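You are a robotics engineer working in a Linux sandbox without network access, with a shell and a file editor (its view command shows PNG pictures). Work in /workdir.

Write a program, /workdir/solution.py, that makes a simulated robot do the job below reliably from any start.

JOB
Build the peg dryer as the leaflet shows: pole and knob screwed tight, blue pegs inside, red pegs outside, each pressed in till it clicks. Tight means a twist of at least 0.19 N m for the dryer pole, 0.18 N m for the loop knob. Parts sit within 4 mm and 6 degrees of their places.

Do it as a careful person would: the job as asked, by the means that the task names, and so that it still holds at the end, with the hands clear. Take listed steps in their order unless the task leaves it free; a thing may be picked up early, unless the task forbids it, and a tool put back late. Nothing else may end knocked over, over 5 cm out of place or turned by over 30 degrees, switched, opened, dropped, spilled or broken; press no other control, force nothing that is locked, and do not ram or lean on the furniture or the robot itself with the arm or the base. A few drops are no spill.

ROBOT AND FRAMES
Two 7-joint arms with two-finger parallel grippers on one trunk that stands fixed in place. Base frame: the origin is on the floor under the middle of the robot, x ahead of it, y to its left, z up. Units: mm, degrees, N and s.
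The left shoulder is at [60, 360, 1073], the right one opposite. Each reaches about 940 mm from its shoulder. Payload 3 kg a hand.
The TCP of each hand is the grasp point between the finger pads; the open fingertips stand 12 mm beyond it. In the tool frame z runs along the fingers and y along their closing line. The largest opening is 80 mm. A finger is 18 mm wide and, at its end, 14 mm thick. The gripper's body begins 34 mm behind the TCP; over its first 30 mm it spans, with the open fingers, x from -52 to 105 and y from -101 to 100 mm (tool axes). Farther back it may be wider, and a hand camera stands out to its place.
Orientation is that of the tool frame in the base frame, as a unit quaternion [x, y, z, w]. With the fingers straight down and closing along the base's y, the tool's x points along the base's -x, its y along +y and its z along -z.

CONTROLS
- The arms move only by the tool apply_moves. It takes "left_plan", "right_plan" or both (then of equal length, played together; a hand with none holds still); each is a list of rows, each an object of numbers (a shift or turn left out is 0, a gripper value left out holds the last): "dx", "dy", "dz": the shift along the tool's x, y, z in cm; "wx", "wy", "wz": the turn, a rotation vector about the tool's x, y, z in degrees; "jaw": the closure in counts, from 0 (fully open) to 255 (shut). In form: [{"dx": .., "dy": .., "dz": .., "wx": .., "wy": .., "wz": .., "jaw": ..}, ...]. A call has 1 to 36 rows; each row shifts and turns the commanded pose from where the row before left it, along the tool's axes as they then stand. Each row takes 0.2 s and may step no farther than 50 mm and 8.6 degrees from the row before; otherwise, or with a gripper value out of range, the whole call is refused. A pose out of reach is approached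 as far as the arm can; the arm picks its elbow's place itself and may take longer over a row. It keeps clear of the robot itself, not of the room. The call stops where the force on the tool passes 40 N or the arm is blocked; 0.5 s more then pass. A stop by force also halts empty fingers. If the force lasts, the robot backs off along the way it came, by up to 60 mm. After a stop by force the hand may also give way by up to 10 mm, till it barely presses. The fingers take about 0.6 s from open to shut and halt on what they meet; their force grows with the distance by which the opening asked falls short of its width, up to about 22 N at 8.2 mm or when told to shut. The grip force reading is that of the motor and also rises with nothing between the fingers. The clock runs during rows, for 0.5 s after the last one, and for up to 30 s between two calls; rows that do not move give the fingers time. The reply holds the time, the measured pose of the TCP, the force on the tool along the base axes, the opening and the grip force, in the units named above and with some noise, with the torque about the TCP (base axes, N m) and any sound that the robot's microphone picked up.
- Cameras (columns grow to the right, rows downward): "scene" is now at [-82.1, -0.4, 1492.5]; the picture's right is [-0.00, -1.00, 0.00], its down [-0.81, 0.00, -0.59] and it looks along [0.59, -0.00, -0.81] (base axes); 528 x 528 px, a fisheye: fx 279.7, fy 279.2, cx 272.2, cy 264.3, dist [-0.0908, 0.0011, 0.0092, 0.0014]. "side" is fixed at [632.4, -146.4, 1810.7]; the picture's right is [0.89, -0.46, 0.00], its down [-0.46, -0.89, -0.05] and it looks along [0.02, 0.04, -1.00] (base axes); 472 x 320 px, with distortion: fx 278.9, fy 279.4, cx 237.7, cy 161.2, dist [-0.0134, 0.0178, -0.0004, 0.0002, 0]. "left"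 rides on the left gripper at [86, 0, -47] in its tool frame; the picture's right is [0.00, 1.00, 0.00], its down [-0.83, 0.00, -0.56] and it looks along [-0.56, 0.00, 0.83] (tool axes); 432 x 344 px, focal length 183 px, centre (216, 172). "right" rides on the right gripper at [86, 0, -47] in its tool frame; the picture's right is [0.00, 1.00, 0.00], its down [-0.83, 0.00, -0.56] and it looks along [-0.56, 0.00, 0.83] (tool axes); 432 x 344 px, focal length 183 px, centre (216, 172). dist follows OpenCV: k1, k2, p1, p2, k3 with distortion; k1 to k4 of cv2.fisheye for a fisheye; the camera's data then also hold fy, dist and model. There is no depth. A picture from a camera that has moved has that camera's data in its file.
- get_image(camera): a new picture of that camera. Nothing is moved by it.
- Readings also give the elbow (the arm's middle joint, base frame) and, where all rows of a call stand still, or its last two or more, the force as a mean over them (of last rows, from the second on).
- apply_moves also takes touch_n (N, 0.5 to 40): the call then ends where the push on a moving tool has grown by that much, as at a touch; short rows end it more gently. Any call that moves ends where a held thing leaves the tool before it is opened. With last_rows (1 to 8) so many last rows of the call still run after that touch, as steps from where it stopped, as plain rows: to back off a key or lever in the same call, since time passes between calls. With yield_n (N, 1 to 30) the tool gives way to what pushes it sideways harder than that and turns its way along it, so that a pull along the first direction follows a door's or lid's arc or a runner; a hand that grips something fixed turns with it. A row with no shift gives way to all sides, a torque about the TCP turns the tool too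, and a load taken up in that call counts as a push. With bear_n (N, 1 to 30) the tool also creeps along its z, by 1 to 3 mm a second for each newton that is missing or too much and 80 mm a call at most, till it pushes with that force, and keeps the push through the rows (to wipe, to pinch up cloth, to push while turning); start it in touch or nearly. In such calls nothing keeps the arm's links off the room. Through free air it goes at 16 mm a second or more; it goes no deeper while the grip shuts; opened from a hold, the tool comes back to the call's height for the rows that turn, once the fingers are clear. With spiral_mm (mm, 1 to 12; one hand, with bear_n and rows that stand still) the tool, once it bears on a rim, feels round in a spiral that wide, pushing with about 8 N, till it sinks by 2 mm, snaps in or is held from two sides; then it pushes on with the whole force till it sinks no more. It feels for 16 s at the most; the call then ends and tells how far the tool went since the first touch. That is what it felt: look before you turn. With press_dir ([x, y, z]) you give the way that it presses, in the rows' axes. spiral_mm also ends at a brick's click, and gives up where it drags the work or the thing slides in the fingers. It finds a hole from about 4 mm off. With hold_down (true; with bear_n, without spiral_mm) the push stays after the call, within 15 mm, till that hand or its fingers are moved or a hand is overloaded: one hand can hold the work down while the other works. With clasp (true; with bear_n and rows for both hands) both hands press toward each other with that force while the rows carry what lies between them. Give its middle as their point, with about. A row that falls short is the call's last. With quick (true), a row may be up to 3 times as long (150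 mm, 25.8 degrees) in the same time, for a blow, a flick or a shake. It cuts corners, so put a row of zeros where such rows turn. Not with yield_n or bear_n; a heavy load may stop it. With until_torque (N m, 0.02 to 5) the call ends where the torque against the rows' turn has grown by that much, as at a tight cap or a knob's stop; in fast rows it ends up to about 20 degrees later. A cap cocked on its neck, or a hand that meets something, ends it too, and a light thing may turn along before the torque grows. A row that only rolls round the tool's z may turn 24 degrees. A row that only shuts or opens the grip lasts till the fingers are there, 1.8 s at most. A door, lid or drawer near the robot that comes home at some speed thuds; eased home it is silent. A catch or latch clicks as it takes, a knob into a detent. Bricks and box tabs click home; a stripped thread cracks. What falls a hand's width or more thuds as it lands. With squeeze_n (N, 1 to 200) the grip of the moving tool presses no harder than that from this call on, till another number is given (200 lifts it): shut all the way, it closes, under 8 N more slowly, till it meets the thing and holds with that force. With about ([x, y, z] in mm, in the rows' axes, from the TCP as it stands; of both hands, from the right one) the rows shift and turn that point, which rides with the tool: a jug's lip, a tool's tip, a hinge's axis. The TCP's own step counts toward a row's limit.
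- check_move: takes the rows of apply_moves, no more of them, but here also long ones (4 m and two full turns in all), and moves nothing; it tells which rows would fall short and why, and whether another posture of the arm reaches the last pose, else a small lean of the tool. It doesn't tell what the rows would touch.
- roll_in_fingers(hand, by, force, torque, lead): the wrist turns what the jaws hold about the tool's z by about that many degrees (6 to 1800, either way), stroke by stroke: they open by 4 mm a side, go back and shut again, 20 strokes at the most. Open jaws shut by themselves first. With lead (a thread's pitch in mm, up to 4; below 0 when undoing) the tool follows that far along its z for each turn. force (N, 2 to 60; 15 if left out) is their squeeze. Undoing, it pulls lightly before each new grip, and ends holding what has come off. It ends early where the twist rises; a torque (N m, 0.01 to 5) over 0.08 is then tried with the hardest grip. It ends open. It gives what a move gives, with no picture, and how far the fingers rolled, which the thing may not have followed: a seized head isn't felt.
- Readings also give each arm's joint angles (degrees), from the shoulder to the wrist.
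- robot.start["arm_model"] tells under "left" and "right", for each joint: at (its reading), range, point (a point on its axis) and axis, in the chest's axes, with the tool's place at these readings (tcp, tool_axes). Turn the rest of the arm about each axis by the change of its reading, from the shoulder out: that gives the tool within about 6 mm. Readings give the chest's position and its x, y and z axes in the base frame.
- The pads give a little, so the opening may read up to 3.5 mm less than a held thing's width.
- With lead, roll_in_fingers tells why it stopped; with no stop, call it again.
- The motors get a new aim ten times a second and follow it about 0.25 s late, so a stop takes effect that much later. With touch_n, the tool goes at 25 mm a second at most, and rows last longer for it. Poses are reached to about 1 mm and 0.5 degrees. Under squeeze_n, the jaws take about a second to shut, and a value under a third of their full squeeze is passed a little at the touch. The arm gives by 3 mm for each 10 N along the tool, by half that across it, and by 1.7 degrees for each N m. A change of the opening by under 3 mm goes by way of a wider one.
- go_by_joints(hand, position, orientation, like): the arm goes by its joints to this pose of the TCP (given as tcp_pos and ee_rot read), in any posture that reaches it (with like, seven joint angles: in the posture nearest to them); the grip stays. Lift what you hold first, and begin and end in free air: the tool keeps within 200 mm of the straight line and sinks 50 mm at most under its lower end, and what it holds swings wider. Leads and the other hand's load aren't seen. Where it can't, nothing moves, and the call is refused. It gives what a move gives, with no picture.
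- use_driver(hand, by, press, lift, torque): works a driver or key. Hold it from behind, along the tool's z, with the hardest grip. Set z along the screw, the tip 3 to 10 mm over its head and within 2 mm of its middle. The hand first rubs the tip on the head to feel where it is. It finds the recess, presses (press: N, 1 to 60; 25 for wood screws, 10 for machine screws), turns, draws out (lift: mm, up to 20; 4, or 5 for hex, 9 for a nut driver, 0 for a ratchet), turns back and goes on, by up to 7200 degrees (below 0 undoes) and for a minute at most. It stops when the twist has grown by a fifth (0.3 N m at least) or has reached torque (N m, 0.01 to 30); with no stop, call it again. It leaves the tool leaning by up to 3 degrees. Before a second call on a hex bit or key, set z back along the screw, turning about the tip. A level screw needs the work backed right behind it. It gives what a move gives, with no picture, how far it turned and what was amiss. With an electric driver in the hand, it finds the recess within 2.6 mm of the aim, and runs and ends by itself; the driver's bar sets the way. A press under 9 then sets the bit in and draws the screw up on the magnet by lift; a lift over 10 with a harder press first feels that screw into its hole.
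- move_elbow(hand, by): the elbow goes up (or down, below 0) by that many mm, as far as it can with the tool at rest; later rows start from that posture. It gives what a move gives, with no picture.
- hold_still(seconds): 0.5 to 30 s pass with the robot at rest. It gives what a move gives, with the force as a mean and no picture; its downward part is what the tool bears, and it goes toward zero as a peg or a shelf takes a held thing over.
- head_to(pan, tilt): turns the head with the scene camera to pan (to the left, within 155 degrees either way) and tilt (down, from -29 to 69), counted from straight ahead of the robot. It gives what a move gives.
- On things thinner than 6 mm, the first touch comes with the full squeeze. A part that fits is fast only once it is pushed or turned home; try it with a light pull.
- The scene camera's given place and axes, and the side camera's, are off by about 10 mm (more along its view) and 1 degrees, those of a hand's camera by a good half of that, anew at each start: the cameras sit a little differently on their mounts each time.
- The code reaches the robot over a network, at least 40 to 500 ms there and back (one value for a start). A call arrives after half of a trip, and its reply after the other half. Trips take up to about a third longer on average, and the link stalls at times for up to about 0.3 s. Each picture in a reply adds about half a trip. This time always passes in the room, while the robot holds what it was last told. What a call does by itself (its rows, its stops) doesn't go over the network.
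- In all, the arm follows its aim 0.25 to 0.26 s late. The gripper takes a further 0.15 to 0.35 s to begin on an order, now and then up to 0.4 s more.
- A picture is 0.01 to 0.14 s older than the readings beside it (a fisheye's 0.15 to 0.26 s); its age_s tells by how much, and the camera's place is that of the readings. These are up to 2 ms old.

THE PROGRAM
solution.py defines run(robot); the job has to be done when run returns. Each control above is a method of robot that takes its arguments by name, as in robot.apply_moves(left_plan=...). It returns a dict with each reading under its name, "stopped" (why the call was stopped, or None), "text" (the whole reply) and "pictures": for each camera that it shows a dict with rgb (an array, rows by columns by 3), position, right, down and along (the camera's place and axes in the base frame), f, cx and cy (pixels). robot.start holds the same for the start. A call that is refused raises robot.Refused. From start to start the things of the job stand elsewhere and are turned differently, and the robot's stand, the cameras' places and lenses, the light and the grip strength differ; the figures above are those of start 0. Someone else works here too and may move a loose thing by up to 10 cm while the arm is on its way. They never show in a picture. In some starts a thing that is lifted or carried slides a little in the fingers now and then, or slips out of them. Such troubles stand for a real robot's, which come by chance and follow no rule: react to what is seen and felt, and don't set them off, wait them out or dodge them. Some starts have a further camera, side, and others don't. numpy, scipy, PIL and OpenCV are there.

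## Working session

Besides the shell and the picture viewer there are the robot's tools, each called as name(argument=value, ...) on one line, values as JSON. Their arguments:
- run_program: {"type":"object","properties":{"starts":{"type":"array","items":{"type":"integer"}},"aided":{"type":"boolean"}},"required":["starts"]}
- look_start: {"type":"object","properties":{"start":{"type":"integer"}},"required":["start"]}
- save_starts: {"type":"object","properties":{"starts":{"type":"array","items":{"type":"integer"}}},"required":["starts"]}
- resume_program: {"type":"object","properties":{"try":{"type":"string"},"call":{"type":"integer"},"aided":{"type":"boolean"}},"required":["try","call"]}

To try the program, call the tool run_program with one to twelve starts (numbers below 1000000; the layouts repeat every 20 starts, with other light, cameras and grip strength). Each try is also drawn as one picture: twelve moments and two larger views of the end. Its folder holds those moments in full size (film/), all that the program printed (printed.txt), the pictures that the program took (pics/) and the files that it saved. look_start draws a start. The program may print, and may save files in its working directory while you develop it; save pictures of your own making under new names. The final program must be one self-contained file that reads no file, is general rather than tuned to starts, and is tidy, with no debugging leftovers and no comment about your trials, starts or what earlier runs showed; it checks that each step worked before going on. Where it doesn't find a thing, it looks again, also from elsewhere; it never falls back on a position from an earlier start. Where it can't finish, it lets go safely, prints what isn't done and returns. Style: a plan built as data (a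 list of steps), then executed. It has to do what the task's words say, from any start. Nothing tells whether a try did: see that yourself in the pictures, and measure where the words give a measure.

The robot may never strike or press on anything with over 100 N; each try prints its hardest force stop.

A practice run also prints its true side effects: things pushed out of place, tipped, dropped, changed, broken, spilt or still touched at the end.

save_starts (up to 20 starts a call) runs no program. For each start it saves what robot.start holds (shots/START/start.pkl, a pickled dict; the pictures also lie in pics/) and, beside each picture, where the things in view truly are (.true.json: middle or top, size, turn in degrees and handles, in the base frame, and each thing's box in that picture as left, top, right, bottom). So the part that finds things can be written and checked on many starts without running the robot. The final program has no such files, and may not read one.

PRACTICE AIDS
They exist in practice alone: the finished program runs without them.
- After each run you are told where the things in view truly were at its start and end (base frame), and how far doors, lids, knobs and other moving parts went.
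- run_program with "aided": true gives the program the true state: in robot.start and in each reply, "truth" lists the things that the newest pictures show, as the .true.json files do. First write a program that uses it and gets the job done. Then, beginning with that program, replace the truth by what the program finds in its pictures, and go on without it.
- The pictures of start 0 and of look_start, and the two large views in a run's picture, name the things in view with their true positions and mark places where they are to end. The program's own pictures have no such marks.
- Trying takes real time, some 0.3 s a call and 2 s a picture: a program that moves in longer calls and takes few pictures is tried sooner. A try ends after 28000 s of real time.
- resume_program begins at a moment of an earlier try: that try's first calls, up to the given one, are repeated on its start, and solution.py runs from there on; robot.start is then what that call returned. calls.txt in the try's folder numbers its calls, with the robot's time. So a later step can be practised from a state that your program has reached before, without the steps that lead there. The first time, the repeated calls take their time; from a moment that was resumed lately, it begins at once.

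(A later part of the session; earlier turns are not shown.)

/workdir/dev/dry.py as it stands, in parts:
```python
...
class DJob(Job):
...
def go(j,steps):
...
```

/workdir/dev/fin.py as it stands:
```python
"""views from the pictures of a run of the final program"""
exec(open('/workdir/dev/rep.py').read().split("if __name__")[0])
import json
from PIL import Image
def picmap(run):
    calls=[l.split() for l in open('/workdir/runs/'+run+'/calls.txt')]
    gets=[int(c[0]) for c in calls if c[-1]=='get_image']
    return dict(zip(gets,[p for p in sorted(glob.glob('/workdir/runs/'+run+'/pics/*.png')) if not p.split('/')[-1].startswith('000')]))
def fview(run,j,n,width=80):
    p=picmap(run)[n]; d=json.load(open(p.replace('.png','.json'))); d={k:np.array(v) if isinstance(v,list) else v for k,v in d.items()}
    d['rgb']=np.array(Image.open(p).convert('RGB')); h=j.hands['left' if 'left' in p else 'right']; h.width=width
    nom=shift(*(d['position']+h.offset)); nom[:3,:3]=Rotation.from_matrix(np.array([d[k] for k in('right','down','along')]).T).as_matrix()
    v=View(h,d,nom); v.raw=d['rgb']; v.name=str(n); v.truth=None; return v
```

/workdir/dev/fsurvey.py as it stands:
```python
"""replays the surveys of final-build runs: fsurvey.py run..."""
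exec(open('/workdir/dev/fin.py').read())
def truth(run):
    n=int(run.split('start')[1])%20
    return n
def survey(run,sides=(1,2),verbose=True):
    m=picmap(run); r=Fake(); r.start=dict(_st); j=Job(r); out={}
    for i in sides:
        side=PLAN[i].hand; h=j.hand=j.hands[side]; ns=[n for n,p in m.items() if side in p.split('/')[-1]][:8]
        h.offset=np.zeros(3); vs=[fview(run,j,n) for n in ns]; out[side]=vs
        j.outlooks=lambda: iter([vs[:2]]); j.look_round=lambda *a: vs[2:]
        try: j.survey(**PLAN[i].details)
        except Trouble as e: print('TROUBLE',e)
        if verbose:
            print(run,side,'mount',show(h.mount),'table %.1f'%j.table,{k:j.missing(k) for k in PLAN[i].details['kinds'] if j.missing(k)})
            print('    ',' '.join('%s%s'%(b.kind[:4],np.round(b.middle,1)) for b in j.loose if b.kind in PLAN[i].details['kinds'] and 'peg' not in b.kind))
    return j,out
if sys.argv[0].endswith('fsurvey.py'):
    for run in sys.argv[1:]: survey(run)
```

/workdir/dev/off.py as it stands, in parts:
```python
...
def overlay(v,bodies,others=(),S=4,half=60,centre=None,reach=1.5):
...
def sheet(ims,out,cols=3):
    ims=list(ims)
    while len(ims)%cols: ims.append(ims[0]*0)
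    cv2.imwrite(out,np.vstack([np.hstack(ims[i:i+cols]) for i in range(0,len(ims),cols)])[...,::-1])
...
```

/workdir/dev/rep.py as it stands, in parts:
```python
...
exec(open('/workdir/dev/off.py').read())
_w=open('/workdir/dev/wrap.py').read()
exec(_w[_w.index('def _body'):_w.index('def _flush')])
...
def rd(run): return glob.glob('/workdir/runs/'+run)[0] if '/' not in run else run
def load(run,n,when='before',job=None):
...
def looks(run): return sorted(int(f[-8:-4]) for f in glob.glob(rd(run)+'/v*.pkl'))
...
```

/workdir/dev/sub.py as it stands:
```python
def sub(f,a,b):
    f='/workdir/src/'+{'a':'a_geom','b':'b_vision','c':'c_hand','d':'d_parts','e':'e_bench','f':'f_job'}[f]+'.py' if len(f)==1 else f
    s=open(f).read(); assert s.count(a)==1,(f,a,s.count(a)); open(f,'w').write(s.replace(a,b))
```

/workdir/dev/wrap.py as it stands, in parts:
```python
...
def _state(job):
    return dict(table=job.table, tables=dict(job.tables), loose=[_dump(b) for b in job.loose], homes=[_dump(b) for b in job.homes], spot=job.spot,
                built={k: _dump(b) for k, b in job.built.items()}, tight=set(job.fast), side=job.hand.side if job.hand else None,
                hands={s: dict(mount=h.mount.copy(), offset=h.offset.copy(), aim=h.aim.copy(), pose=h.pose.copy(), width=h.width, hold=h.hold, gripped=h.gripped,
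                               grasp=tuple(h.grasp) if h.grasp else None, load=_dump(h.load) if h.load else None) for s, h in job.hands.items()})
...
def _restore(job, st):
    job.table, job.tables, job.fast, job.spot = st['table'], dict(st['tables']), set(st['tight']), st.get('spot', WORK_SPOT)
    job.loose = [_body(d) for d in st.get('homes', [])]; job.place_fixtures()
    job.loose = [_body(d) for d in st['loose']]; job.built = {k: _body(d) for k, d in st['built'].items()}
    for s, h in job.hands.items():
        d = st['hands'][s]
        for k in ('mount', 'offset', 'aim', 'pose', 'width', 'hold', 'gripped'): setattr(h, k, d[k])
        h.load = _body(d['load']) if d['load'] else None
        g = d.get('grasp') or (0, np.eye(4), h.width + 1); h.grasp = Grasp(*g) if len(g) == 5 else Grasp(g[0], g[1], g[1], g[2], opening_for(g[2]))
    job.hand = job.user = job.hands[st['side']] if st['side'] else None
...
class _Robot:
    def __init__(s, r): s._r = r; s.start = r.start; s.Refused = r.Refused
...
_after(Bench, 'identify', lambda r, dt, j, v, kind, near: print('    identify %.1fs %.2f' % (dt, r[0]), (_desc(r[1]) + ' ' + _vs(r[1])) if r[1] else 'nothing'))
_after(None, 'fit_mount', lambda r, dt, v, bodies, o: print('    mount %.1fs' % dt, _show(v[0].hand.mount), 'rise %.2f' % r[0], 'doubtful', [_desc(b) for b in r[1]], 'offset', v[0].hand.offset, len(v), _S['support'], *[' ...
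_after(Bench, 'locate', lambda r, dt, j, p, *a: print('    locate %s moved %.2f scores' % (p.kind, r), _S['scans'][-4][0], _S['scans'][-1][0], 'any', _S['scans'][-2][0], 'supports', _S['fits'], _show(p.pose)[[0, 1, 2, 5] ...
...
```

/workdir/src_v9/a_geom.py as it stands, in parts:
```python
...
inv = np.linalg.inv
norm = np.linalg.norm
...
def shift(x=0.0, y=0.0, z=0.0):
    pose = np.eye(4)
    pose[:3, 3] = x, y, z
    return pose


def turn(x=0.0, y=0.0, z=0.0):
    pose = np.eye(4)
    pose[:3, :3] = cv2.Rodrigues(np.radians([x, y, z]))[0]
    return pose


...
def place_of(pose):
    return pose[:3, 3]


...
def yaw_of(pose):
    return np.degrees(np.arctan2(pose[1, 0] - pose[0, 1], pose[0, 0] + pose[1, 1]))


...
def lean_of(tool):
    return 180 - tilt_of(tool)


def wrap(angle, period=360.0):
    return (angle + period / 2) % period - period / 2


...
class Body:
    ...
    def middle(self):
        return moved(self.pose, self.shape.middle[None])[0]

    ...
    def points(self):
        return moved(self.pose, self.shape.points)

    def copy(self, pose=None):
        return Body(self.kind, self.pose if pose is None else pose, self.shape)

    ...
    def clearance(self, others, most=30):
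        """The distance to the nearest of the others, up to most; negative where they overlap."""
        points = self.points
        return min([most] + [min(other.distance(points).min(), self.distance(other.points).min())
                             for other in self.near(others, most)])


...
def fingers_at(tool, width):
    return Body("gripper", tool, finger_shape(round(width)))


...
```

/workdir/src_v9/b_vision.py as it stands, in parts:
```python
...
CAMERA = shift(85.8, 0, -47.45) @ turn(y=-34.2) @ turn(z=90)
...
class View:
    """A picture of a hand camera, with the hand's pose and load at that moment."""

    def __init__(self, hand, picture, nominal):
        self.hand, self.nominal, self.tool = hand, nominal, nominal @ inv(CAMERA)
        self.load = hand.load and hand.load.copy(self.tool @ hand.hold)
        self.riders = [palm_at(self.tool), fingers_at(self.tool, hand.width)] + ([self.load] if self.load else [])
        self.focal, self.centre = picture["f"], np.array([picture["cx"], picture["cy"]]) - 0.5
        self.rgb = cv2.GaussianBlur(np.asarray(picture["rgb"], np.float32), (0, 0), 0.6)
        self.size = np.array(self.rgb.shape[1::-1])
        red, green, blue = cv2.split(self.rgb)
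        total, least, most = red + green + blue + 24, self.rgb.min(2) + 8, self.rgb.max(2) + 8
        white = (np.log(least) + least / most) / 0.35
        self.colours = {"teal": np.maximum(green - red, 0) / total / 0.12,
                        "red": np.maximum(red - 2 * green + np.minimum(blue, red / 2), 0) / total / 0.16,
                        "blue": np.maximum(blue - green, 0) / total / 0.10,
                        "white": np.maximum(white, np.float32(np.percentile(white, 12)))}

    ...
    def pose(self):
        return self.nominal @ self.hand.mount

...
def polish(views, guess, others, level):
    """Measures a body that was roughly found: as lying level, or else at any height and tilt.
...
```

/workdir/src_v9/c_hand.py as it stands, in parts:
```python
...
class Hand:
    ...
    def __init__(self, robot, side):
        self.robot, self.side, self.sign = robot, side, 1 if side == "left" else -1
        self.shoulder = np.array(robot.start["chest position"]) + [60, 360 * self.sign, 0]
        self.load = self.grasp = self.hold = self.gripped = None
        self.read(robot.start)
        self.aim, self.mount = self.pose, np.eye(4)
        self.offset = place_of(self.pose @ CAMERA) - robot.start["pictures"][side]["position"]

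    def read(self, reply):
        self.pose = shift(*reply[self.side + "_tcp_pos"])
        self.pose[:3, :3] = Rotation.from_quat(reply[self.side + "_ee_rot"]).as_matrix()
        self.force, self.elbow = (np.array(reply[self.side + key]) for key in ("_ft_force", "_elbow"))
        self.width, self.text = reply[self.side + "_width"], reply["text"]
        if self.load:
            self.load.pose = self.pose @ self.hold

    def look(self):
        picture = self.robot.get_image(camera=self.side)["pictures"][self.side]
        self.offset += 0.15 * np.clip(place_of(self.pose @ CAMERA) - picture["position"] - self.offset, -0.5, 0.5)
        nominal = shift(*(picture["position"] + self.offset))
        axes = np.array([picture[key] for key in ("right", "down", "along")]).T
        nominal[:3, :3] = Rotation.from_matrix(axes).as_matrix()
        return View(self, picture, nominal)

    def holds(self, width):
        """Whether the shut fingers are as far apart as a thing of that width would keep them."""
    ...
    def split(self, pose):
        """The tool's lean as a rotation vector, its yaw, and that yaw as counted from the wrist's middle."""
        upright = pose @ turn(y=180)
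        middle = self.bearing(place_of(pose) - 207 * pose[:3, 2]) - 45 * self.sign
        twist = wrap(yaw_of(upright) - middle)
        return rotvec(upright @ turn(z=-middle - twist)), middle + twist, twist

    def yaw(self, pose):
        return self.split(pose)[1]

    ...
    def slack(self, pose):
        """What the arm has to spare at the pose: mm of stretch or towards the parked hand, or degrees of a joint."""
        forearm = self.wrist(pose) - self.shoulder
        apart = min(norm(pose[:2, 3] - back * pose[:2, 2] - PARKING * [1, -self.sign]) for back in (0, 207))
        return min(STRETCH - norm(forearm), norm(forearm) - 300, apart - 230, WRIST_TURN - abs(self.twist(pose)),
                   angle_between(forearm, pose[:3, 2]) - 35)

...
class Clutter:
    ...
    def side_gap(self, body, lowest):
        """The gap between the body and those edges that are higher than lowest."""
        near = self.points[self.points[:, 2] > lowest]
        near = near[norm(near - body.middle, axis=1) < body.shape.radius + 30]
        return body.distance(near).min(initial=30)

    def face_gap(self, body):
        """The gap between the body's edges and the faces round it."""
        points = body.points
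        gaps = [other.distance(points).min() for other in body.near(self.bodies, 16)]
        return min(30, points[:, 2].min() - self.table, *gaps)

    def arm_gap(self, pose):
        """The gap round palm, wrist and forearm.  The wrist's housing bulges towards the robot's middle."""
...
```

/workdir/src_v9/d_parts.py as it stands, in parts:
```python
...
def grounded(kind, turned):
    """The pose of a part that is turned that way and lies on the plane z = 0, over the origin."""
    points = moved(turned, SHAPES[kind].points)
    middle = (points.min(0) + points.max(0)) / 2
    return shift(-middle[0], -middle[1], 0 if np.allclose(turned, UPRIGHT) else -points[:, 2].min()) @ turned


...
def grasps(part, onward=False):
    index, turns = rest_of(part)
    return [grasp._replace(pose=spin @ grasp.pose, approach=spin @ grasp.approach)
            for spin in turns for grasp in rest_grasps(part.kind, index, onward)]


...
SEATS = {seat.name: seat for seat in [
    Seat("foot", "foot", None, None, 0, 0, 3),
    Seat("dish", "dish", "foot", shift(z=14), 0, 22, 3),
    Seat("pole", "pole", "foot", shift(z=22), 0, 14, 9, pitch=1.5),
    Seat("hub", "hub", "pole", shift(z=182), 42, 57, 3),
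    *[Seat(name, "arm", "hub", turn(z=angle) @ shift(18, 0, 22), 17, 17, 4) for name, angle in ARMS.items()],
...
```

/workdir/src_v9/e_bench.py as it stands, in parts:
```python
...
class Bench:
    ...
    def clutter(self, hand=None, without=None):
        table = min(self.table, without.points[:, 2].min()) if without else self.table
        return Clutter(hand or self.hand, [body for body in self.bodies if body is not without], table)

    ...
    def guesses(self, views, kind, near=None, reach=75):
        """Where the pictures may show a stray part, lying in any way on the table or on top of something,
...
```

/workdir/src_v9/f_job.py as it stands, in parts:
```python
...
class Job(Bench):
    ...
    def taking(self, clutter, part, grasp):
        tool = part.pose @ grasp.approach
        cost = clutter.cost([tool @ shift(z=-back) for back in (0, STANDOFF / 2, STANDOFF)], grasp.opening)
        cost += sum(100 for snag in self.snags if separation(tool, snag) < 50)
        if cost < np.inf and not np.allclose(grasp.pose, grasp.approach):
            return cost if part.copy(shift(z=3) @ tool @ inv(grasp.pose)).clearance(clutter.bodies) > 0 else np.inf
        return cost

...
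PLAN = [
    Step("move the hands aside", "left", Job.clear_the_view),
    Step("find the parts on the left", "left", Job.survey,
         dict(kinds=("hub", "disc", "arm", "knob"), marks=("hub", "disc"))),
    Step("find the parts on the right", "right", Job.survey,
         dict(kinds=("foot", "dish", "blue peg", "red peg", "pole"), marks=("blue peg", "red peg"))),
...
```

```bash
cd /workdir; cat > /tmp/a.py <<'E'
exec(open('/workdir/dev/rep.py').read().split("if __name__")[0])
for run in sorted(d.split('/')[-1] for d in glob.glob('runs/02[4-6]_*'))[:9]:
    D={'left':[],'right':[]}
    for n in looks(run):
        rec=pickle.load(open('%s/v%04d.pkl'%(rd(run),n),'rb')); P=rec['before']['hands'][rec['side']]['pose']
        D[rec['side']].append((place_of(P@CAMERA)-rec['pic']['position'],P[:3,:3]))
    for s,d in D.items():
        if len(d)<10: continue
        y=np.concatenate([a for a,_ in d]); A=np.vstack([np.c_[np.eye(3),R] for _,R in d]); x=np.linalg.solve(A.T@A+0.01*np.eye(6),A.T@y)
        e=np.array([a for a,_ in d])
        print(run,s,len(d),'mean',e.mean(0),'sd',e.std(0),'| base',x[:3],'tool',x[3:],'res',(y-A@x).reshape(-1,3).std(0))
E
python3 /tmp/a.py; grep -h "keys\|dict_keys" runs/00*/printed.txt | head -3; head -40 runs/037_start128/printed.txt | tail -8 | cut -c1-100
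```

```text
024_start16 left 95 mean [0.81 0.1  0.15] sd [0.17 0.18 0.2 ] | base [0.82 0.09 0.08] tool [ 0.06 -0.01 -0.08] res [0.17 0.17 0.2 ]
024_start16 right 29 mean [-0.51 -0.03 -0.14] sd [0.16 0.23 0.2 ] | base [-0.52 -0.04 -0.05] tool [ 0.04 -0.02  0.09] res [0.16 0.22 0.19]
024_start17 left 68 mean [0.87 0.32 0.19] sd [0.15 0.17 0.2 ] | base [0.87 0.32 0.19] tool [ 0.01  0.01 -0.  ] res [0.15 0.16 0.2 ]
024_start17 right 29 mean [-0.57 -0.18 -0.08] sd [0.19 0.21 0.2 ] | base [-0.56 -0.15 -0.14] tool [-0.03  0.06 -0.05] res [0.18 0.21 0.2 ]
024_start18 left 153 mean [0.94 0.47 0.18] sd [0.17 0.19 0.18] | base [0.96 0.46 0.01] tool [ 0.03 -0.01 -0.17] res [0.17 0.18 0.18]
024_start18 right 47 mean [-0.6  -0.38 -0.2 ] sd [0.17 0.17 0.14] | base [-0.61 -0.36 -0.28] tool [ 0.06  0.02 -0.09] res [0.16 0.15 0.14]
024_start19 left 77 mean [-0.6   0.44  0.14] sd [0.19 0.15 0.18] | base [-0.58  0.43 -0.27] tool [-0.02 -0.01 -0.41] res [0.19 0.15 0.18]
024_start19 right 29 mean [ 0.4  -0.3  -0.07] sd [0.13 0.16 0.17] | base [ 0.39 -0.28 -0.3 ] tool [-0.02  0.   -0.25] res [0.13 0.15 0.16]
025_start20 left 59 mean [-0.26  0.7   0.18] sd [0.17 0.18 0.17] | base [-0.25  0.7  -0.06] tool [ 0.03 -0.01 -0.24] res [0.17 0.18 0.17]
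025_start20 right 65 mean [ 0.22 -0.49 -0.1 ] sd [0.17 0.19 0.18] | base [ 0.23 -0.48 -0.11] tool [ 0.02  0.02 -0.01] res [0.17 0.19 0.18]
025_start21 left 59 mean [-0.38 -0.77  0.19] sd [0.17 0.23 0.17] | base [-0.37 -0.77 -0.06] tool [ 0.02 -0.05 -0.25] res [0.17 0.22 0.17]
025_start21 right 76 mean [ 0.29  0.52 -0.12] sd [0.17 0.21 0.18] | base [ 0.27  0.54 -0.32] tool [ 0.03 -0.01 -0.22] res [0.17 0.2  0.18]
025_start22 left 59 mean [-0.46  0.76  0.22] sd [0.21 0.2  0.21] | base [-0.45  0.76 -0.1 ] tool [ 0.01 -0.05 -0.31] res [0.2  0.2  0.21]
025_start22 right 87 mean [ 0.33 -0.79  0.9 ] sd [0.7  0.62 0.33] | base [ 0.3  -0.52 -0.12] tool [ 0.83 -0.02 -1.14] res [0.18 0.21 0.19]
025_start23 left 59 mean [-0.78  0.35  0.12] sd [0.19 0.19 0.25] | base [-0.77  0.34 -0.35] tool [ 0.02 -0.03 -0.47] res [0.19 0.18 0.25]
025_start23 right 64 mean [ 0.56 -0.23 -0.12] sd [0.22 0.18 0.18] | base [ 0.54 -0.23 -0.03] tool [ 0.04 -0.03  0.08] res [0.22 0.18 0.18]
025_start24 left 71 mean [-0.39  0.88  0.16] sd [0.22 0.2  0.19] | base [-0.38  0.87 -0.13] tool [ 0.06 -0.02 -0.29] res [0.21 0.19 0.19]
025_start24 right 64 mean [ 0.26 -0.61 -0.12] sd [0.19 0.17 0.21] | base [ 0.28 -0.58 -0.34] tool [-0.02  0.05 -0.23] res [0.18 0.17 0.21]
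dict_keys(['stopped', 'text', 'time', 'left_tcp_pos', 'left_ee_rot', 'left_ft_force', 'left_torque', 'left_width', 'left_grip_force', 'left_joint angles', 'left_elbow', 'right_tcp_pos', 'right_ee_rot', 'right_ft_force', 'right_torque', 'right_width', 'right_grip_force', 'right_joint angles', 'right_elbow', 'chest position', 'chest axes', 'head pan, tilt', 'truth', 'pictures', 'arm_model'])
dict_keys(['stopped', 'text', 'time', 'left_tcp_pos', 'left_ee_rot', 'left_ft_force', 'left_torque', 'left_width', 'left_grip_force', 'left_joint angles', 'left_elbow', 'right_tcp_pos', 'right_ee_rot', 'right_ft_force', 'right_torque', 'right_width', 'right_grip_force', 'right_joint angles', 'right_elbow', "left joints allow a turn about the tool's z of", 'chest position', 'chest axes', 'head pan, tilt', 'truth', 'pictures']) dict_keys([])
dict_keys(['stopped', 'text', 'taken', 'truth', 'pictures'])
{'name': 'loop knob', 'centre': [612.0, 330.0, 770.0], 'size': [32.0, 30.0, 43.0], 'yaw': -89.0, 'ti
{'name': 'fork peg', 'centre': [620.0, -352.0, 790.0], 'size': [20.0, 20.0, 66.0], 'yaw': -89.0, 'ti
{'name': 'fork peg', 'centre': [665.0, -351.0, 790.0], 'size': [20.0, 20.0, 66.0], 'yaw': -89.0, 'ti
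{'name': 'fork peg', 'centre': [618.0, -262.0, 790.0], 'size': [20.0, 20.0, 66.0], 'yaw': -89.0, 'ti
{'name': 'fork peg', 'centre': [662.0, -216.0, 790.0], 'size': [20.0, 20.0, 66.0], 'yaw': -89.0, 'ti
{'name': 'fork peg', 'centre': [619.0, -307.0, 790.0], 'size': [20.0, 20.0, 66.0], 'yaw': -89.0, 'ti
{'name': 'fork peg', 'centre': [664.0, -306.0, 790.0], 'size': [20.0, 20.0, 66.0], 'yaw': -89.0, 'ti
left
```

```bash
cd /workdir; cat dev/sub.py; cat dev/drop.py; sed -n 225,325p src/a_geom.py
```

```text
def sub(f,a,b):
    f='/workdir/src/'+{'a':'a_geom','b':'b_vision','c':'c_hand','d':'d_parts','e':'e_bench','f':'f_job'}[f]+'.py' if len(f)==1 else f
    s=open(f).read(); assert s.count(a)==1,(f,a,s.count(a)); open(f,'w').write(s.replace(a,b))
"""recoverability of dropped parts: drop.py kind count [seed] [v]"""
exec(open('/workdir/dev/dry.py').read())
word,count=sys.argv[1],int(sys.argv[2]); seed0=int(sys.argv[3]) if len(sys.argv)>3 else 0
steps_=[(i,s) for i,s in enumerate(PLAN) if s.action is Job.install and word in SEATS[s.details['name']].kind]
snap={}
def state(n):
    if n not in snap:
        j=DJob(n); snap[n]={}
        for i,s in enumerate(PLAN):
            if i>steps_[-1][0]: break
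            snap[n][i]=(([b.copy() for b in j.loose],{k:b.copy() for k,b in j.built.items()},set(j.fast),j.spot,{k:h.aim for k,h in j.hands.items()},j.hand and j.hand.side))
            assert go(j,[(i,s)])
    return snap[n]
WEIGHTS={'peg':[.4,.55,.05],'arm':[0,.55,0,.17,.17,.11],'hub':[.8,.2],'knob':[.5,.4,.03,.04,.03],'pole':[.5,.5],'disc':[.2,.8]}
res=[]
for seed in range(seed0,seed0+count):
    rng=np.random.default_rng(seed); n=[3,5,6][seed%3]
    VERB=False; i,step=steps_[rng.integers(len(steps_))]; lo,bu,fa,spot,aims,side=state(n)[i]
    j=DJob(n); j.loose=[b.copy() for b in lo]; j.built={k:b.copy() for k,b in bu.items()}; j.fast=set(fa); j.spot=spot; j.hand=j.hands[side]
    for k,h in j.hands.items(): h.aim=h.pose=aims[k]
    seat=SEATS[step.details['name']]; goal=j.seat_pose(seat); goal=moved(goal,SHAPES[seat.kind].middle[None])[0]
    part=min((p for p in j.loose if p.kind==seat.kind),key=lambda p:norm(p.middle-goal)); j.loose.remove(part)
    rests=KINDS[part.kind].rests; f=np.clip(rng.uniform(0,1.3),0,1); ri=rng.choice(len(rests),p=WEIGHTS.get(word,[1]))
    for tries in range(3000):
        xy=part.middle[:2]*(1-f)+goal[:2]*f+rng.normal(size=2)*(20+tries/10)
        b=part.copy(shift(*xy,j.table)@turn(z=rng.uniform(0,360))@grounded(part.kind,rests[ri].turned)@turn(z=rng.uniform(0,360)*(SHAPES[part.kind].period==0)))
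        ok=False
        for lev in (0,17.3,20,62.3):
            c=b.copy(shift(z=lev)@b.pose)
            if c.clearance(j.bodies)>0 and (lev==0 or min(o.distance(np.r_[c.middle[:2],j.table+lev-2][None])[0] for o in j.bodies)<0): ok=True; break
        if ok and xy[0]>585: break
    j.loose.append(c); VERB=len(sys.argv)>4; t=time.time(); desc='seed %d step %d rest %d at %s lev %d r %.0f yaw %.0f'%(seed,i,ri,np.round(c.middle[:2]),lev,norm(c.middle[:2]-spot),np.degrees(np.arctan2(*(c.pose[1::-1,2] if part.kind!='arm' else c.pose[1::-1,0]))))
    rest=[(k,s) for k,s in steps_ if k>=i and SEATS[s.details['name']].kind==part.kind]
    ok=True
    for ks in rest:
        if c in j.loose and ok: ok=go(j,[ks])
    dt=time.time()-t
    if VERB or not ok or j.carries or dt>15: print('OK  ' if ok else 'FAIL',desc,'moves',j.moves,'carries',j.carries,'cpu %.0f'%dt,flush=True)
    res.append(ok)
print(word,sum(res),'of',len(res))
    return Rod(radius, z, holes=[Rod(bore, z)])


class Shape:
    """Solids, the colour that shows them, and the turn after which they look the same (0: any)."""

    def __init__(self, solids, colour=None, period=0):
        self.solids, self.colour, self.period = solids, colour, period
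        self.points = np.vstack([solid.edges(eye)[:, :3] for solid in solids for eye in np.eye(3)[:2] * 1e3])
        self.points = self.points[np.unique(np.round(self.points / 3), axis=0, return_index=True)[1]]
        rims = [solid.edges(np.full(3, 1e3))[:, :3] for solid in solids]
        self.core = np.vstack([(rim[::3] + rim.mean(0)) / 2 for rim in rims])
        self.middle = (self.points.min(0) + self.points.max(0)) / 2
        self.radius = norm(self.points - self.middle, axis=1).max()
        self.height = self.points[:, 2].max()


class Body:
    def __init__(self, kind, pose, shape=None):
        self.kind, self.pose, self.shape = kind, pose, shape or SHAPES[kind]

    @property
    def middle(self):
        return moved(self.pose, self.shape.middle[None])[0]

    @property
    def points(self):
        return moved(self.pose, self.shape.points)

    def copy(self, pose=None):
        return Body(self.kind, self.pose if pose is None else pose, self.shape)

    def hides(self, eye, points, filled=False):
        """Which points lie behind the body, or with filled, anywhere within its outline."""
        local = moved(inv(self.pose), np.vstack([eye, points]))
        eye, rays = local[0], local[1:] - local[0]
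        hidden = np.zeros(len(rays), bool)
        near = norm(np.cross(self.shape.middle - eye, rays), axis=1) < self.shape.radius * norm(rays, axis=1)
        if near.any():
            hidden[near] = np.any([solid.hides(eye, rays[near], filled) for solid in self.shape.solids], 0)
        return hidden

    def distance(self, points):
        local = moved(inv(self.pose), points)
        return np.min([solid.distance(local) for solid in self.shape.solids], 0)

    def near(self, others, reach=0):
        """Those of the others that may be within reach of the body."""
        middle, reach = self.middle, self.shape.radius + reach
        return [other for other in others
                if other is not self and norm(other.middle - middle) < reach + other.shape.radius]

    def clearance(self, others, most=30):
        """The distance to the nearest of the others, up to most; negative where they overlap."""
        points = self.points
        return min([most] + [min(other.distance(points).min(), self.distance(other.points).min())
                             for other in self.near(others, most)])


PEG = [Rod(6, (0, 7), lower=3.2, rims=[0]), Rod(6, (7, 42), rims=[]), Rod(6.9, (41.7, 54)), Rod(10, (54, 64.3)),
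       Rod(8.5, (64.3, 66), lower=10, rims=[1])]
SOCKETS = [box(10.8, 10.8, (0, 22), at=turn(z=a) @ shift(18)) for a in (0, 90, 180, 270)]
LOOP = [Rod(3, (-4, 4), at=shift(z=27) @ turn(y=a) @ shift(12.2), rims=[]) for a in range(-216, 37, 36)]
SHAPES = {
    "foot": Shape([Rod(76, (0.8, 12.4)), Rod(13.8, (14, 20.5)), Rod(4.8, (21.8, 35.4))], "white"),
    "dish": Shape([tube(69.9, 66.4, (0.5, 17.8)), tube(66.4, 14.8, (1.5, 3))], "teal"),
    "pole": Shape([Rod(15.9, (0.8, 14.6)), Rod(11, (16, 134)), Rod(18, (137, 139.8)), Rod(5.9, (140, 180.5)),
                   Rod(3.7, (181.5, 196.5))], "white"),
    "hub": Shape([box(56, 56, (0, 22), holes=SOCKETS + [Rod(6.5, (0, 22))])], "teal", 90),
    "arm": Shape([Block((-6, 116), (-11, 11), (17, 29), holes=[Rod(7.4, (17, 29), at=shift(x)) for x in (55, 101)]),
                  box(10, 10, (0, 17))], "white", 360),
    "disc": Shape([tube(26.8, 6.5, (0.6, 8.5))], "teal"),
    "knob": Shape([Rod(15.1, (0.8, 17.8))] + LOOP, "white", 180),
    "blue peg": Shape(PEG, "blue"),
    "red peg": Shape(PEG, "red"),
}

# The hand in the tool frame.
PALM = Shape([box(52, 202, (-64, -34)), box(64, 206, (-104, -64)), Block((-52, -26), (-18, 18), (-80, -40)),
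              Block((32, 106), (-14, 14), (-84, -34)), Rod(48, (-270, -104))])
FINGER = [((-9.5, 9.5), (0, 14.5), (-6, 12)), ((-10, 10), (4, 19), (-18, -6)), ((-11, 11), (4, 25), (-34, -18))]


@functools.lru_cache(None)
def finger_shape(width):
    return Shape([Block(*spans, side @ shift(y=width / 2)) for side in spins(180) for spans in FINGER])


def fingers_at(tool, width):
    return Body("gripper", tool, finger_shape(round(width)))


def palm_at(tool):
    return Body("gripper", tool, PALM)
```

```bash
cd /workdir; cat > /tmp/e.py <<'E'
exec(open('/workdir/dev/sub.py').read())
sub('c','''        self.offset = place_of(self.pose @ CAMERA) - robot.start["pictures"][side]["position"]
''','')
sub('c','''        self.offset += 0.15 * np.clip(place_of(self.pose @ CAMERA) - picture["position"] - self.offset, -0.5, 0.5)
        nominal = shift(*(picture["position"] + self.offset))
        axes = np.array([picture[key] for key in ("right", "down", "along")]).T
        nominal[:3, :3] = Rotation.from_matrix(axes).as_matrix()
        return View(self, picture, nominal)
''','''        axes = np.array([picture[key] for key in ("right", "down", "along")]).T
        tool = self.pose.copy()
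        tool[:3, :3] = Rotation.from_matrix(axes @ CAMERA[:3, :3].T).as_matrix()
        return View(self, picture, tool)
''')
sub('b','''    def __init__(self, hand, picture, nominal):
        self.hand, self.nominal, self.tool = hand, nominal, nominal @ inv(CAMERA)
''','''    def __init__(self, hand, picture, tool):
        self.hand, self.tool, self.nominal = hand, tool, tool @ CAMERA
''')
sub('/workdir/dev/wrap.py',"offset=h.offset.copy(), ","")
sub('/workdir/dev/wrap.py',"('mount', 'offset', 'aim',","('mount', 'aim',")
sub('/workdir/dev/wrap.py',"'offset', v[0].hand.offset, ","")
sub('/workdir/dev/fin.py',"shift(*(d['position']+h.offset))","shift(*(d['position']+getattr(h,'offset',0)))")
sub('/workdir/dev/fin.py',"View(h,d,nom)","View(h,d,nom@inv(CAMERA))")
E
python3 /tmp/e.py; grep -n "nominal" src/*.py
cat > /tmp/a.py <<'E'
exec(open('/workdir/dev/rep.py').read().split("if __name__")[0])
# how far the reading of the last move is from the picture's place, after the mean is taken out
worst=[]
for run in sorted(d.split('/')[-1] for d in glob.glob('runs/02[4-6]_*')):
    D={'left':[],'right':[]}
    for n in looks(run):
        rec=pickle.load(open('%s/v%04d.pkl'%(rd(run),n),'rb')); P=rec['before']['hands'][rec['side']]['pose'].copy(); pic=rec['pic']
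        P[:3,:3]=Rotation.from_matrix(np.array([pic[k] for k in('right','down','along')]).T@CAMERA[:3,:3].T).as_matrix()
        D[rec['side']].append((n,place_of(P@CAMERA)-pic['position'],np.array(pic['along'])))
    for s,d in D.items():
        if len(d)<10: continue
        y=np.concatenate([a for _,a,_ in d]); A=np.vstack([np.c_[np.eye(3),R] for _,_,R in d]); x=np.linalg.solve(A.T@A+0.01*np.eye(4),A.T@y); e=(y-A@x).reshape(-1,3)
        worst+=[(norm(v),run,n,v) for v,(n,_,_) in zip(e,d)]
print(len(worst),np.std([w[3] for w in worst],0)); 
for w in sorted(worst,key=lambda w:-w[0])[:8]: print(w)
E
python3 /tmp/a.py
```

```text
src/b_vision.py:14:        self.hand, self.tool, self.nominal = hand, tool, tool @ CAMERA
src/b_vision.py:30:        return self.nominal @ self.hand.mount
2449 [0.17 0.18 0.19]
(np.float64(1.0498391401838985), '025_start23', 226, array([ 0.05, -0.02, -1.05]))
(np.float64(1.013420614767978), '026_start30', 387, array([ 0.7 , -0.54,  0.5 ]))
(np.float64(0.9775630476907706), '025_start25', 223, array([ 0.08, -0.06, -0.97]))
(np.float64(0.9671943644955242), '025_start24', 239, array([-0.94, -0.2 ,  0.07]))
(np.float64(0.8889573598960031), '026_start29', 168, array([ 0.81,  0.15, -0.33]))
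(np.float64(0.8864589340147835), '025_start22', 229, array([0.3 , 0.83, 0.04]))
(np.float64(0.8738191169384691), '025_start23', 27, array([-0.84, -0.25,  0.03]))
(np.float64(0.870636086122793), '025_start22', 249, array([-0.67, -0.13,  0.53]))
```

```bash
cd /workdir; cat > /tmp/d131.py <<'E'
exec(open('/workdir/dev/dry.py').read())
j=DJob(11); i4=[i for i,s in enumerate(PLAN) if s.title=='put arm 4 in'][0]
assert go(j,list(enumerate(PLAN))[:i4])
arm=[p for p in j.loose if p.kind=='arm'][0]
print([(b.kind,b.middle.round(),yaw_of(b.pose)) for b in j.fixtures])
for side in (90,-90):
    arm.pose=shift(580,-196,j.table)@turn(z=-114)@grounded('arm',turn(x=side)); print(side,'stub tip',place_of(arm.pose))
pickle.dump(([(b.kind,b.pose) for b in j.loose],{k:b.pose for k,b in j.built.items()},{k:h.aim for k,h in j.hands.items()},j.spot),open('/tmp/d131.pkl','wb'))
E
python3 /tmp/d131.py
```

```text
[('rack', array([ 650., -287.,  780.]), np.float64(0.18712149560451505)), ('rails', array([798., 253., 758.]), np.float64(-90.00235771673117)), ('stand', array([ 835., -397.,  761.]), np.float64(0.0))]
90 stub tip [ 615.62 -151.65  759.6 ]
-90 stub tip [ 589.12 -139.86  759.6 ]
```

```bash
cd /workdir; cat > /tmp/d131b.py <<'E'
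exec(open('/workdir/dev/dry.py').read())
lo,bu,aims,spot=pickle.load(open('/tmp/d131.pkl','rb'))
j=DJob(11); j.loose=[Body(*d) for d in lo]; j.built={k:Body(SEATS[k].kind,p) for k,p in bu.items()}; j.spot=spot; j.hand=j.user=j.hands['left']; j.fast={'pole'}
for k,h in j.hands.items(): h.aim=h.pose=aims[k]
arm=[p for p in j.loose if p.kind=='arm'][0]
for b in j.fixtures+[p for p in j.loose if 'peg' in p.kind]: 
    if b.kind!='rails': b.pose=shift(-1.5,-0.5)@b.pose
print('clear',arm.clearance(j.bodies))
def report():
  for h in j.hands.values():
    c=j.clutter(h,arm); rows=[]
    for g in grasps(arm):
        t=arm.pose@g.approach; f=fingers_at(t,g.opening)
        rows.append((j.taking(c,arm,g),g.cost,min(h.slack(t),h.slack(t@shift(z=-60))),c.arm_gap(t),c.side_gap(f,f.points[:,2].min()+3),c.face_gap(f),h.yaw(t),lean_of(t),*place_of(g.pose)))
    rows=np.array(rows); print(h.side,len(rows),'takeable',np.isfinite(rows[:,0]).sum(),'slack ok',(rows[:,2]>1.5).sum())
    r=rows[rows[:,2]>1.5]; print(r[np.argsort(-np.minimum(r[:,3],r[:,4]))][:6])
report()
VERB=True
i4=[i for i,s in enumerate(PLAN) if s.title=='put arm 4 in'][0]
print(go(j,[(i4,PLAN[i4])])); report()
E
python3 /tmp/d131b.py
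```

```text
clear 7.811759370623349
left 77 takeable 0 slack ok 15
[[   inf 148.    29.27   2.55  26.58   1.87 -64.    15.    25.    -4.92  23.  ]
 [   inf 160.    11.64  -6.66  25.54   1.75 -64.    30.    25.    -5.89  23.  ]
 [   inf 136.    32.4   -7.74  27.85   2.   -64.     0.    25.    -3.    23.  ]
 [   inf  98.    32.4   -7.99  22.29   1.87 -89.    15.    25.    -4.92  23.  ]
 [   inf  86.    32.4   -8.    21.     2.   -89.     0.    25.    -3.    23.  ]
 [   inf  24.     4.3  -13.07  10.78   1.87  66.    15.    25.    -4.92  23.  ]]
right 77 takeable 0 slack ok 56
[[   inf 148.    20.87   2.55  26.58   1.87 -64.    15.    25.    -4.92  23.  ]
 [   inf 112.    44.18   1.57  25.54   1.75 116.    30.    25.    -5.89  23.  ]
 [   inf  74.    49.99  -3.68  22.29   1.87  91.    15.    25.    -4.92  23.  ]
 [   inf 160.    14.4   -6.66  25.54   1.75 -64.    30.    25.    -5.89  23.  ]
 [   inf 136.    27.81  -7.74  27.85   2.   -64.     0.    25.    -3.    23.  ]
 [   inf  86.     2.81  -8.    21.     2.   -89.     0.    25.    -3.    23.  ]]
      carry dryer to [720.  50.]
   TROUBLE 14 put arm 4 in no arm is to be seen where it can be gripped ['go', 'install', 'fetch']
False
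left 77 takeable 0 slack ok 15
[[   inf 148.    29.27   2.55  26.58   1.87 -64.    15.    25.    -4.92  23.  ]
 [   inf  98.    32.4    2.11  22.29   1.87 -89.    15.    25.    -4.92  23.  ]
 [   inf   0.    11.4   -5.68   7.4    1.65  66.    45.    25.    -5.85  23.  ]
 [   inf 160.    11.64  -6.66  25.54   1.75 -64.    30.    25.    -5.89  23.  ]
 [   inf 110.    23.05  -6.66  20.93   1.75 -89.    30.    25.    -5.89  23.  ]
 [   inf 136.    32.4   -7.74  27.85   2.   -64.     0.    25.    -3.    23.  ]]
right 77 takeable 0 slack ok 56
[[   inf  50.    66.78   8.36  20.34   1.65  91.    45.    25.    -5.85  23.  ]
 [   inf 100.    48.4    8.36  25.1    1.65 116.    45.    25.    -5.85  23.  ]
 [   inf 112.    44.18   7.61  25.54   1.75 116.    30.    25.    -5.89  23.  ]
 [   inf  62.    58.19   7.55  20.93   1.75  91.    30.    25.    -5.89  23.  ]
 [   inf 148.    20.87   2.55  26.58   1.87 -64.    15.    25.    -4.92  23.  ]
 [   inf  74.    49.99  -3.68  22.29   1.87  91.    15.    25.    -4.92  23.  ]]
```

```bash
cd /workdir; (timeout 560 python3 dev/drop.py arm 60 > /tmp/drop_arm.txt 2>&1; ) & (timeout 560 python3 dev/drop.py peg 60 > /tmp/drop_peg.txt 2>&1; ) ; wait; cat /tmp/drop_arm.txt /tmp/drop_peg.txt | cut -c1-200
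```

```text
OK   seed 5 step 13 rest 1 at [702.  57.] lev 0 r 97 yaw 138 moves 1 carries 1 cpu 7
OK   seed 7 step 14 rest 4 at [ 609. -104.] lev 0 r 90 yaw -46 moves 2 carries 2 cpu 8
OK   seed 8 step 13 rest 1 at [712.  54.] lev 0 r 99 yaw 172 moves 1 carries 1 cpu 7
OK   seed 11 step 11 rest 3 at [712.  44.] lev 0 r 90 yaw -26 moves 3 carries 2 cpu 14
OK   seed 12 step 13 rest 1 at [729.  53.] lev 0 r 108 yaw -26 moves 1 carries 1 cpu 6
OK   seed 13 step 14 rest 4 at [ 627. -105.] lev 0 r 82 yaw -5 moves 2 carries 2 cpu 8
OK   seed 15 step 14 rest 1 at [ 642. -124.] lev 0 r 96 yaw -9 moves 0 carries 1 cpu 2
OK   seed 18 step 14 rest 1 at [ 641. -120.] lev 0 r 92 yaw 4 moves 0 carries 1 cpu 3
OK   seed 20 step 14 rest 1 at [707.  59.] lev 0 r 101 yaw 2 moves 0 carries 1 cpu 3
OK   seed 21 step 12 rest 3 at [666.  53.] lev 0 r 83 yaw -7 moves 3 carries 2 cpu 14
   TROUBLE 14 put arm 4 in no arm is to be seen where it can be gripped ['go', 'install', 'fetch']
FAIL seed 26 step 14 rest 1 at [812. 179.] lev 0 r 259 yaw -173 moves 0 carries 1 cpu 2
OK   seed 28 step 13 rest 4 at [686.  60.] lev 0 r 94 yaw -5 moves 3 carries 2 cpu 12
OK   seed 29 step 14 rest 1 at [722.  40.] lev 0 r 94 yaw 116 moves 0 carries 1 cpu 4
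OK   seed 32 step 14 rest 1 at [763.  25.] lev 0 r 117 yaw 112 moves 1 carries 2 cpu 4
OK   seed 33 step 14 rest 5 at [737.  54.] lev 0 r 114 yaw 149 moves 3 carries 2 cpu 11
OK   seed 34 step 11 rest 1 at [735. -85.] lev 0 r 93 yaw 73 moves 1 carries 1 cpu 8
OK   seed 39 step 14 rest 1 at [708.  53.] lev 0 r 96 yaw 154 moves 0 carries 1 cpu 3
OK   seed 40 step 13 rest 5 at [714.  57.] lev 0 r 103 yaw 133 moves 4 carries 2 cpu 17
OK   seed 41 step 13 rest 1 at [718.  53.] lev 0 r 101 yaw 155 moves 1 carries 1 cpu 7
OK   seed 45 step 14 rest 4 at [711.  33.] lev 0 r 81 yaw 157 moves 3 carries 2 cpu 11
OK   seed 47 step 11 rest 1 at [726. -89.] lev 0 r 88 yaw -124 moves 1 carries 1 cpu 8
OK   seed 48 step 11 rest 1 at [751.   9.] lev 0 r 99 yaw -49 moves 1 carries 1 cpu 9
OK   seed 49 step 11 rest 1 at [740.  36.] lev 0 r 103 yaw 142 moves 1 carries 1 cpu 9
OK   seed 50 step 14 rest 1 at [ 595. -101.] lev 0 r 96 yaw -39 moves 0 carries 1 cpu 3
OK   seed 52 step 14 rest 1 at [709.  50.] lev 0 r 94 yaw -49 moves 0 carries 1 cpu 3
OK   seed 53 step 14 rest 1 at [ 713. -100.] lev 0 r 88 yaw -140 moves 0 carries 1 cpu 3
OK   seed 54 step 12 rest 1 at [687.  70.] lev 0 r 103 yaw 164 moves 1 carries 1 cpu 9
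OK   seed 58 step 13 rest 1 at [691.  66.] lev 0 r 100 yaw -171 moves 1 carries 1 cpu 8
OK   seed 59 step 14 rest 1 at [ 608. -114.] lev 0 r 99 yaw 131 moves 0 carries 1 cpu 3
arm 59 of 60
OK   seed 1 step 23 rest 0 at [ 638. -110.] lev 0 r 83 yaw 0 moves 0 carries 1 cpu 4
OK   seed 2 step 26 rest 1 at [ 702. -153.] lev 0 r 130 yaw -123 moves 2 carries 2 cpu 8
   TROUBLE 27 press in the red peg on arm 4 no red peg is to be seen where it can be gripped ['go', 'install', 'fetch']
FAIL seed 4 step 25 rest 2 at [593. -94.] lev 0 r 93 yaw 136 moves 0 carries 1 cpu 45
OK   seed 7 step 27 rest 1 at [ 588. -145.] lev 0 r 136 yaw -46 moves 2 carries 2 cpu 8
OK   seed 11 step 21 rest 1 at [595. -96.] lev 0 r 93 yaw -26 moves 2 carries 2 cpu 11
OK   seed 12 step 24 rest 0 at [780. -52.] lev 0 r 122 yaw 0 moves 0 carries 1 cpu 7
OK   seed 13 step 27 rest 1 at [ 607. -109.] lev 0 r 96 yaw -19 moves 2 carries 2 cpu 8
OK   seed 14 step 21 rest 1 at [ 592. -130.] lev 0 r 121 yaw -95 moves 2 carries 2 cpu 10
OK   seed 17 step 25 rest 1 at [ 592. -185.] lev 0 r 169 yaw 6 moves 2 carries 2 cpu 9
OK   seed 21 step 22 rest 1 at [ 727. -119.] lev 0 r 111 yaw 177 moves 2 carries 2 cpu 9
OK   seed 28 step 25 rest 1 at [588.  11.] lev 0 r 83 yaw -121 moves 2 carries 2 cpu 13
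OK   seed 35 step 20 rest 1 at [ 717. -115.] lev 0 r 102 yaw 0 moves 2 carries 2 cpu 10
OK   seed 38 step 21 rest 1 at [ 617. -171.] lev 0 r 148 yaw 14 moves 2 carries 2 cpu 10
OK   seed 40 step 24 rest 1 at [ 772. -120.] lev 0 r 143 yaw -28 moves 2 carries 2 cpu 10
OK   seed 42 step 20 rest 1 at [ 711. -195.] lev 0 r 173 yaw -9 moves 2 carries 2 cpu 11
OK   seed 44 step 25 rest 1 at [ 623. -120.] lev 0 r 97 yaw -51 moves 2 carries 2 cpu 11
OK   seed 47 step 20 rest 1 at [762. -49.] lev 0 r 104 yaw 34 moves 2 carries 2 cpu 11
OK   seed 48 step 21 rest 1 at [ 595. -117.] lev 0 r 109 yaw -19 moves 2 carries 2 cpu 12
   TROUBLE 27 press in the red peg on arm 4 no red peg is to be seen where it can be gripped ['go', 'install', 'fetch']
FAIL seed 52 step 27 rest 1 at [ 622. -188.] lev 0 r 162 yaw -11 moves 0 carries 1 cpu 3
   TROUBLE 23 press in the blue peg on arm 4 no blue peg is to be seen where it can be gripped ['go', 'install', 'fetch']
FAIL seed 56 step 22 rest 2 at [ 642. -293.] lev 62 r 263 yaw 85 moves 0 carries 1 cpu 61
OK   seed 57 step 20 rest 1 at [ 722. -145.] lev 0 r 131 yaw 56 moves 2 carries 2 cpu 10
OK   seed 59 step 26 rest 0 at [714.  57.] lev 0 r 103 yaw 0 moves 0 carries 1 cpu 6
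peg 57 of 60
```

```bash
cd /workdir; cat > /tmp/a.py <<'E'
exec(open('/workdir/dev/fsurvey.py').read())
run='035_start131'
j,_=survey(run,sides=(1,))
j.loose=[b for b in j.loose if b.kind in('disc','knob')]
j.hand=j.hands['left']
vs=[fview(run,j,n) for n in (322,324,326,328)]
others=j.bodies
res=[]
for s,g in j.guesses(vs,'arm',np.array([770,310,760.]))[:8]:
    for level in (True,False):
        q,b=polish(vs,g,others,level); res.append((q+0.04*level,b)); print('%.2f'%s,level,'%.2f'%q,b.middle,'up',b.pose[:3,2],'along',b.pose[:3,0])
best=max(res,key=lambda r:r[0])[1]
pickle.dump((j.hands['left'].mount,[(b.kind,b.pose) for b in j.homes],best.pose,j.table),open('/tmp/f131.pkl','wb'))
sheet([overlay(v,[best],others,S=3,half=80) for v in vs],'/tmp/o.png',4)
E
python3 /tmp/a.py
```

```text
035_start131 left mount [-3.53 -4.97 -1.59 -0.14  0.03  0.54] table 748.8 {}
     hub[633.1 143.  759.8] disc[633.1 238.2 753.3] arm[720.3 258.  766.3] arm[772.3 257.9 766.3] arm[824.3 257.8 766.3] arm[876.3 257.6 766.2] knob[633.3 328.1 770.1]
0.55 True 0.51 [779.99 316.34 756.45] up [-0.07  0.13  0.99] along [-0.5   0.85 -0.15]
0.55 False 0.89 [773.9  312.9  763.33] up [-0.01  0.28  0.96] along [-0.4   0.88 -0.26]
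0.47 True 0.44 [773.76 316.4  762.93] up [-0.    0.01  1.  ] along [-0.41  0.91 -0.01]
0.47 False 0.88 [773.94 312.9  763.34] up [-0.01  0.28  0.96] along [-0.4   0.88 -0.26]
0.47 True 0.42 [773.46 317.75 763.01] up [-0.    0.01  1.  ] along [ 0.4  -0.92  0.01]
0.47 False 0.89 [773.9  312.89 763.34] up [-0.01  0.28  0.96] along [ 0.4  -0.88  0.25]
0.45 True 0.39 [783.28 303.92 763.56] up [0.01 0.   1.  ] along [-0.6   0.8   0.01]
0.45 False 0.89 [773.91 312.91 763.33] up [-0.01  0.28  0.96] along [-0.4   0.88 -0.26]
0.45 True 0.39 [766.19 335.07 756.33] up [-0.07  0.14  0.99] along [-0.47  0.87 -0.16]
0.45 False 0.64 [765.09 332.2  757.76] up [-0.01  0.28  0.96] along [-0.4   0.88 -0.26]
0.44 True 0.43 [785.53 309.24 756.63] up [-0.07  0.13  0.99] along [-0.52  0.84 -0.15]
0.44 False 0.89 [773.9  312.9  763.33] up [-0.01  0.28  0.96] along [-0.4   0.88 -0.26]
0.44 True 0.41 [773.49 316.06 783.22] up [ 0. -0. -1.] along [-0.44  0.9  -0.  ]
0.44 False 0.60 [771.72 316.83 779.9 ] up [ 0.29 -0.13 -0.95] along [-0.41  0.88 -0.25]
0.44 True 0.37 [774.39 315.97 783.26] up [ 0.   -0.01 -1.  ] along [ 0.41 -0.91  0.01]
0.44 False 0.95 [773.8  317.62 779.64] up [ 0.01 -0.28 -0.96] along [ 0.4  -0.88  0.26]
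```

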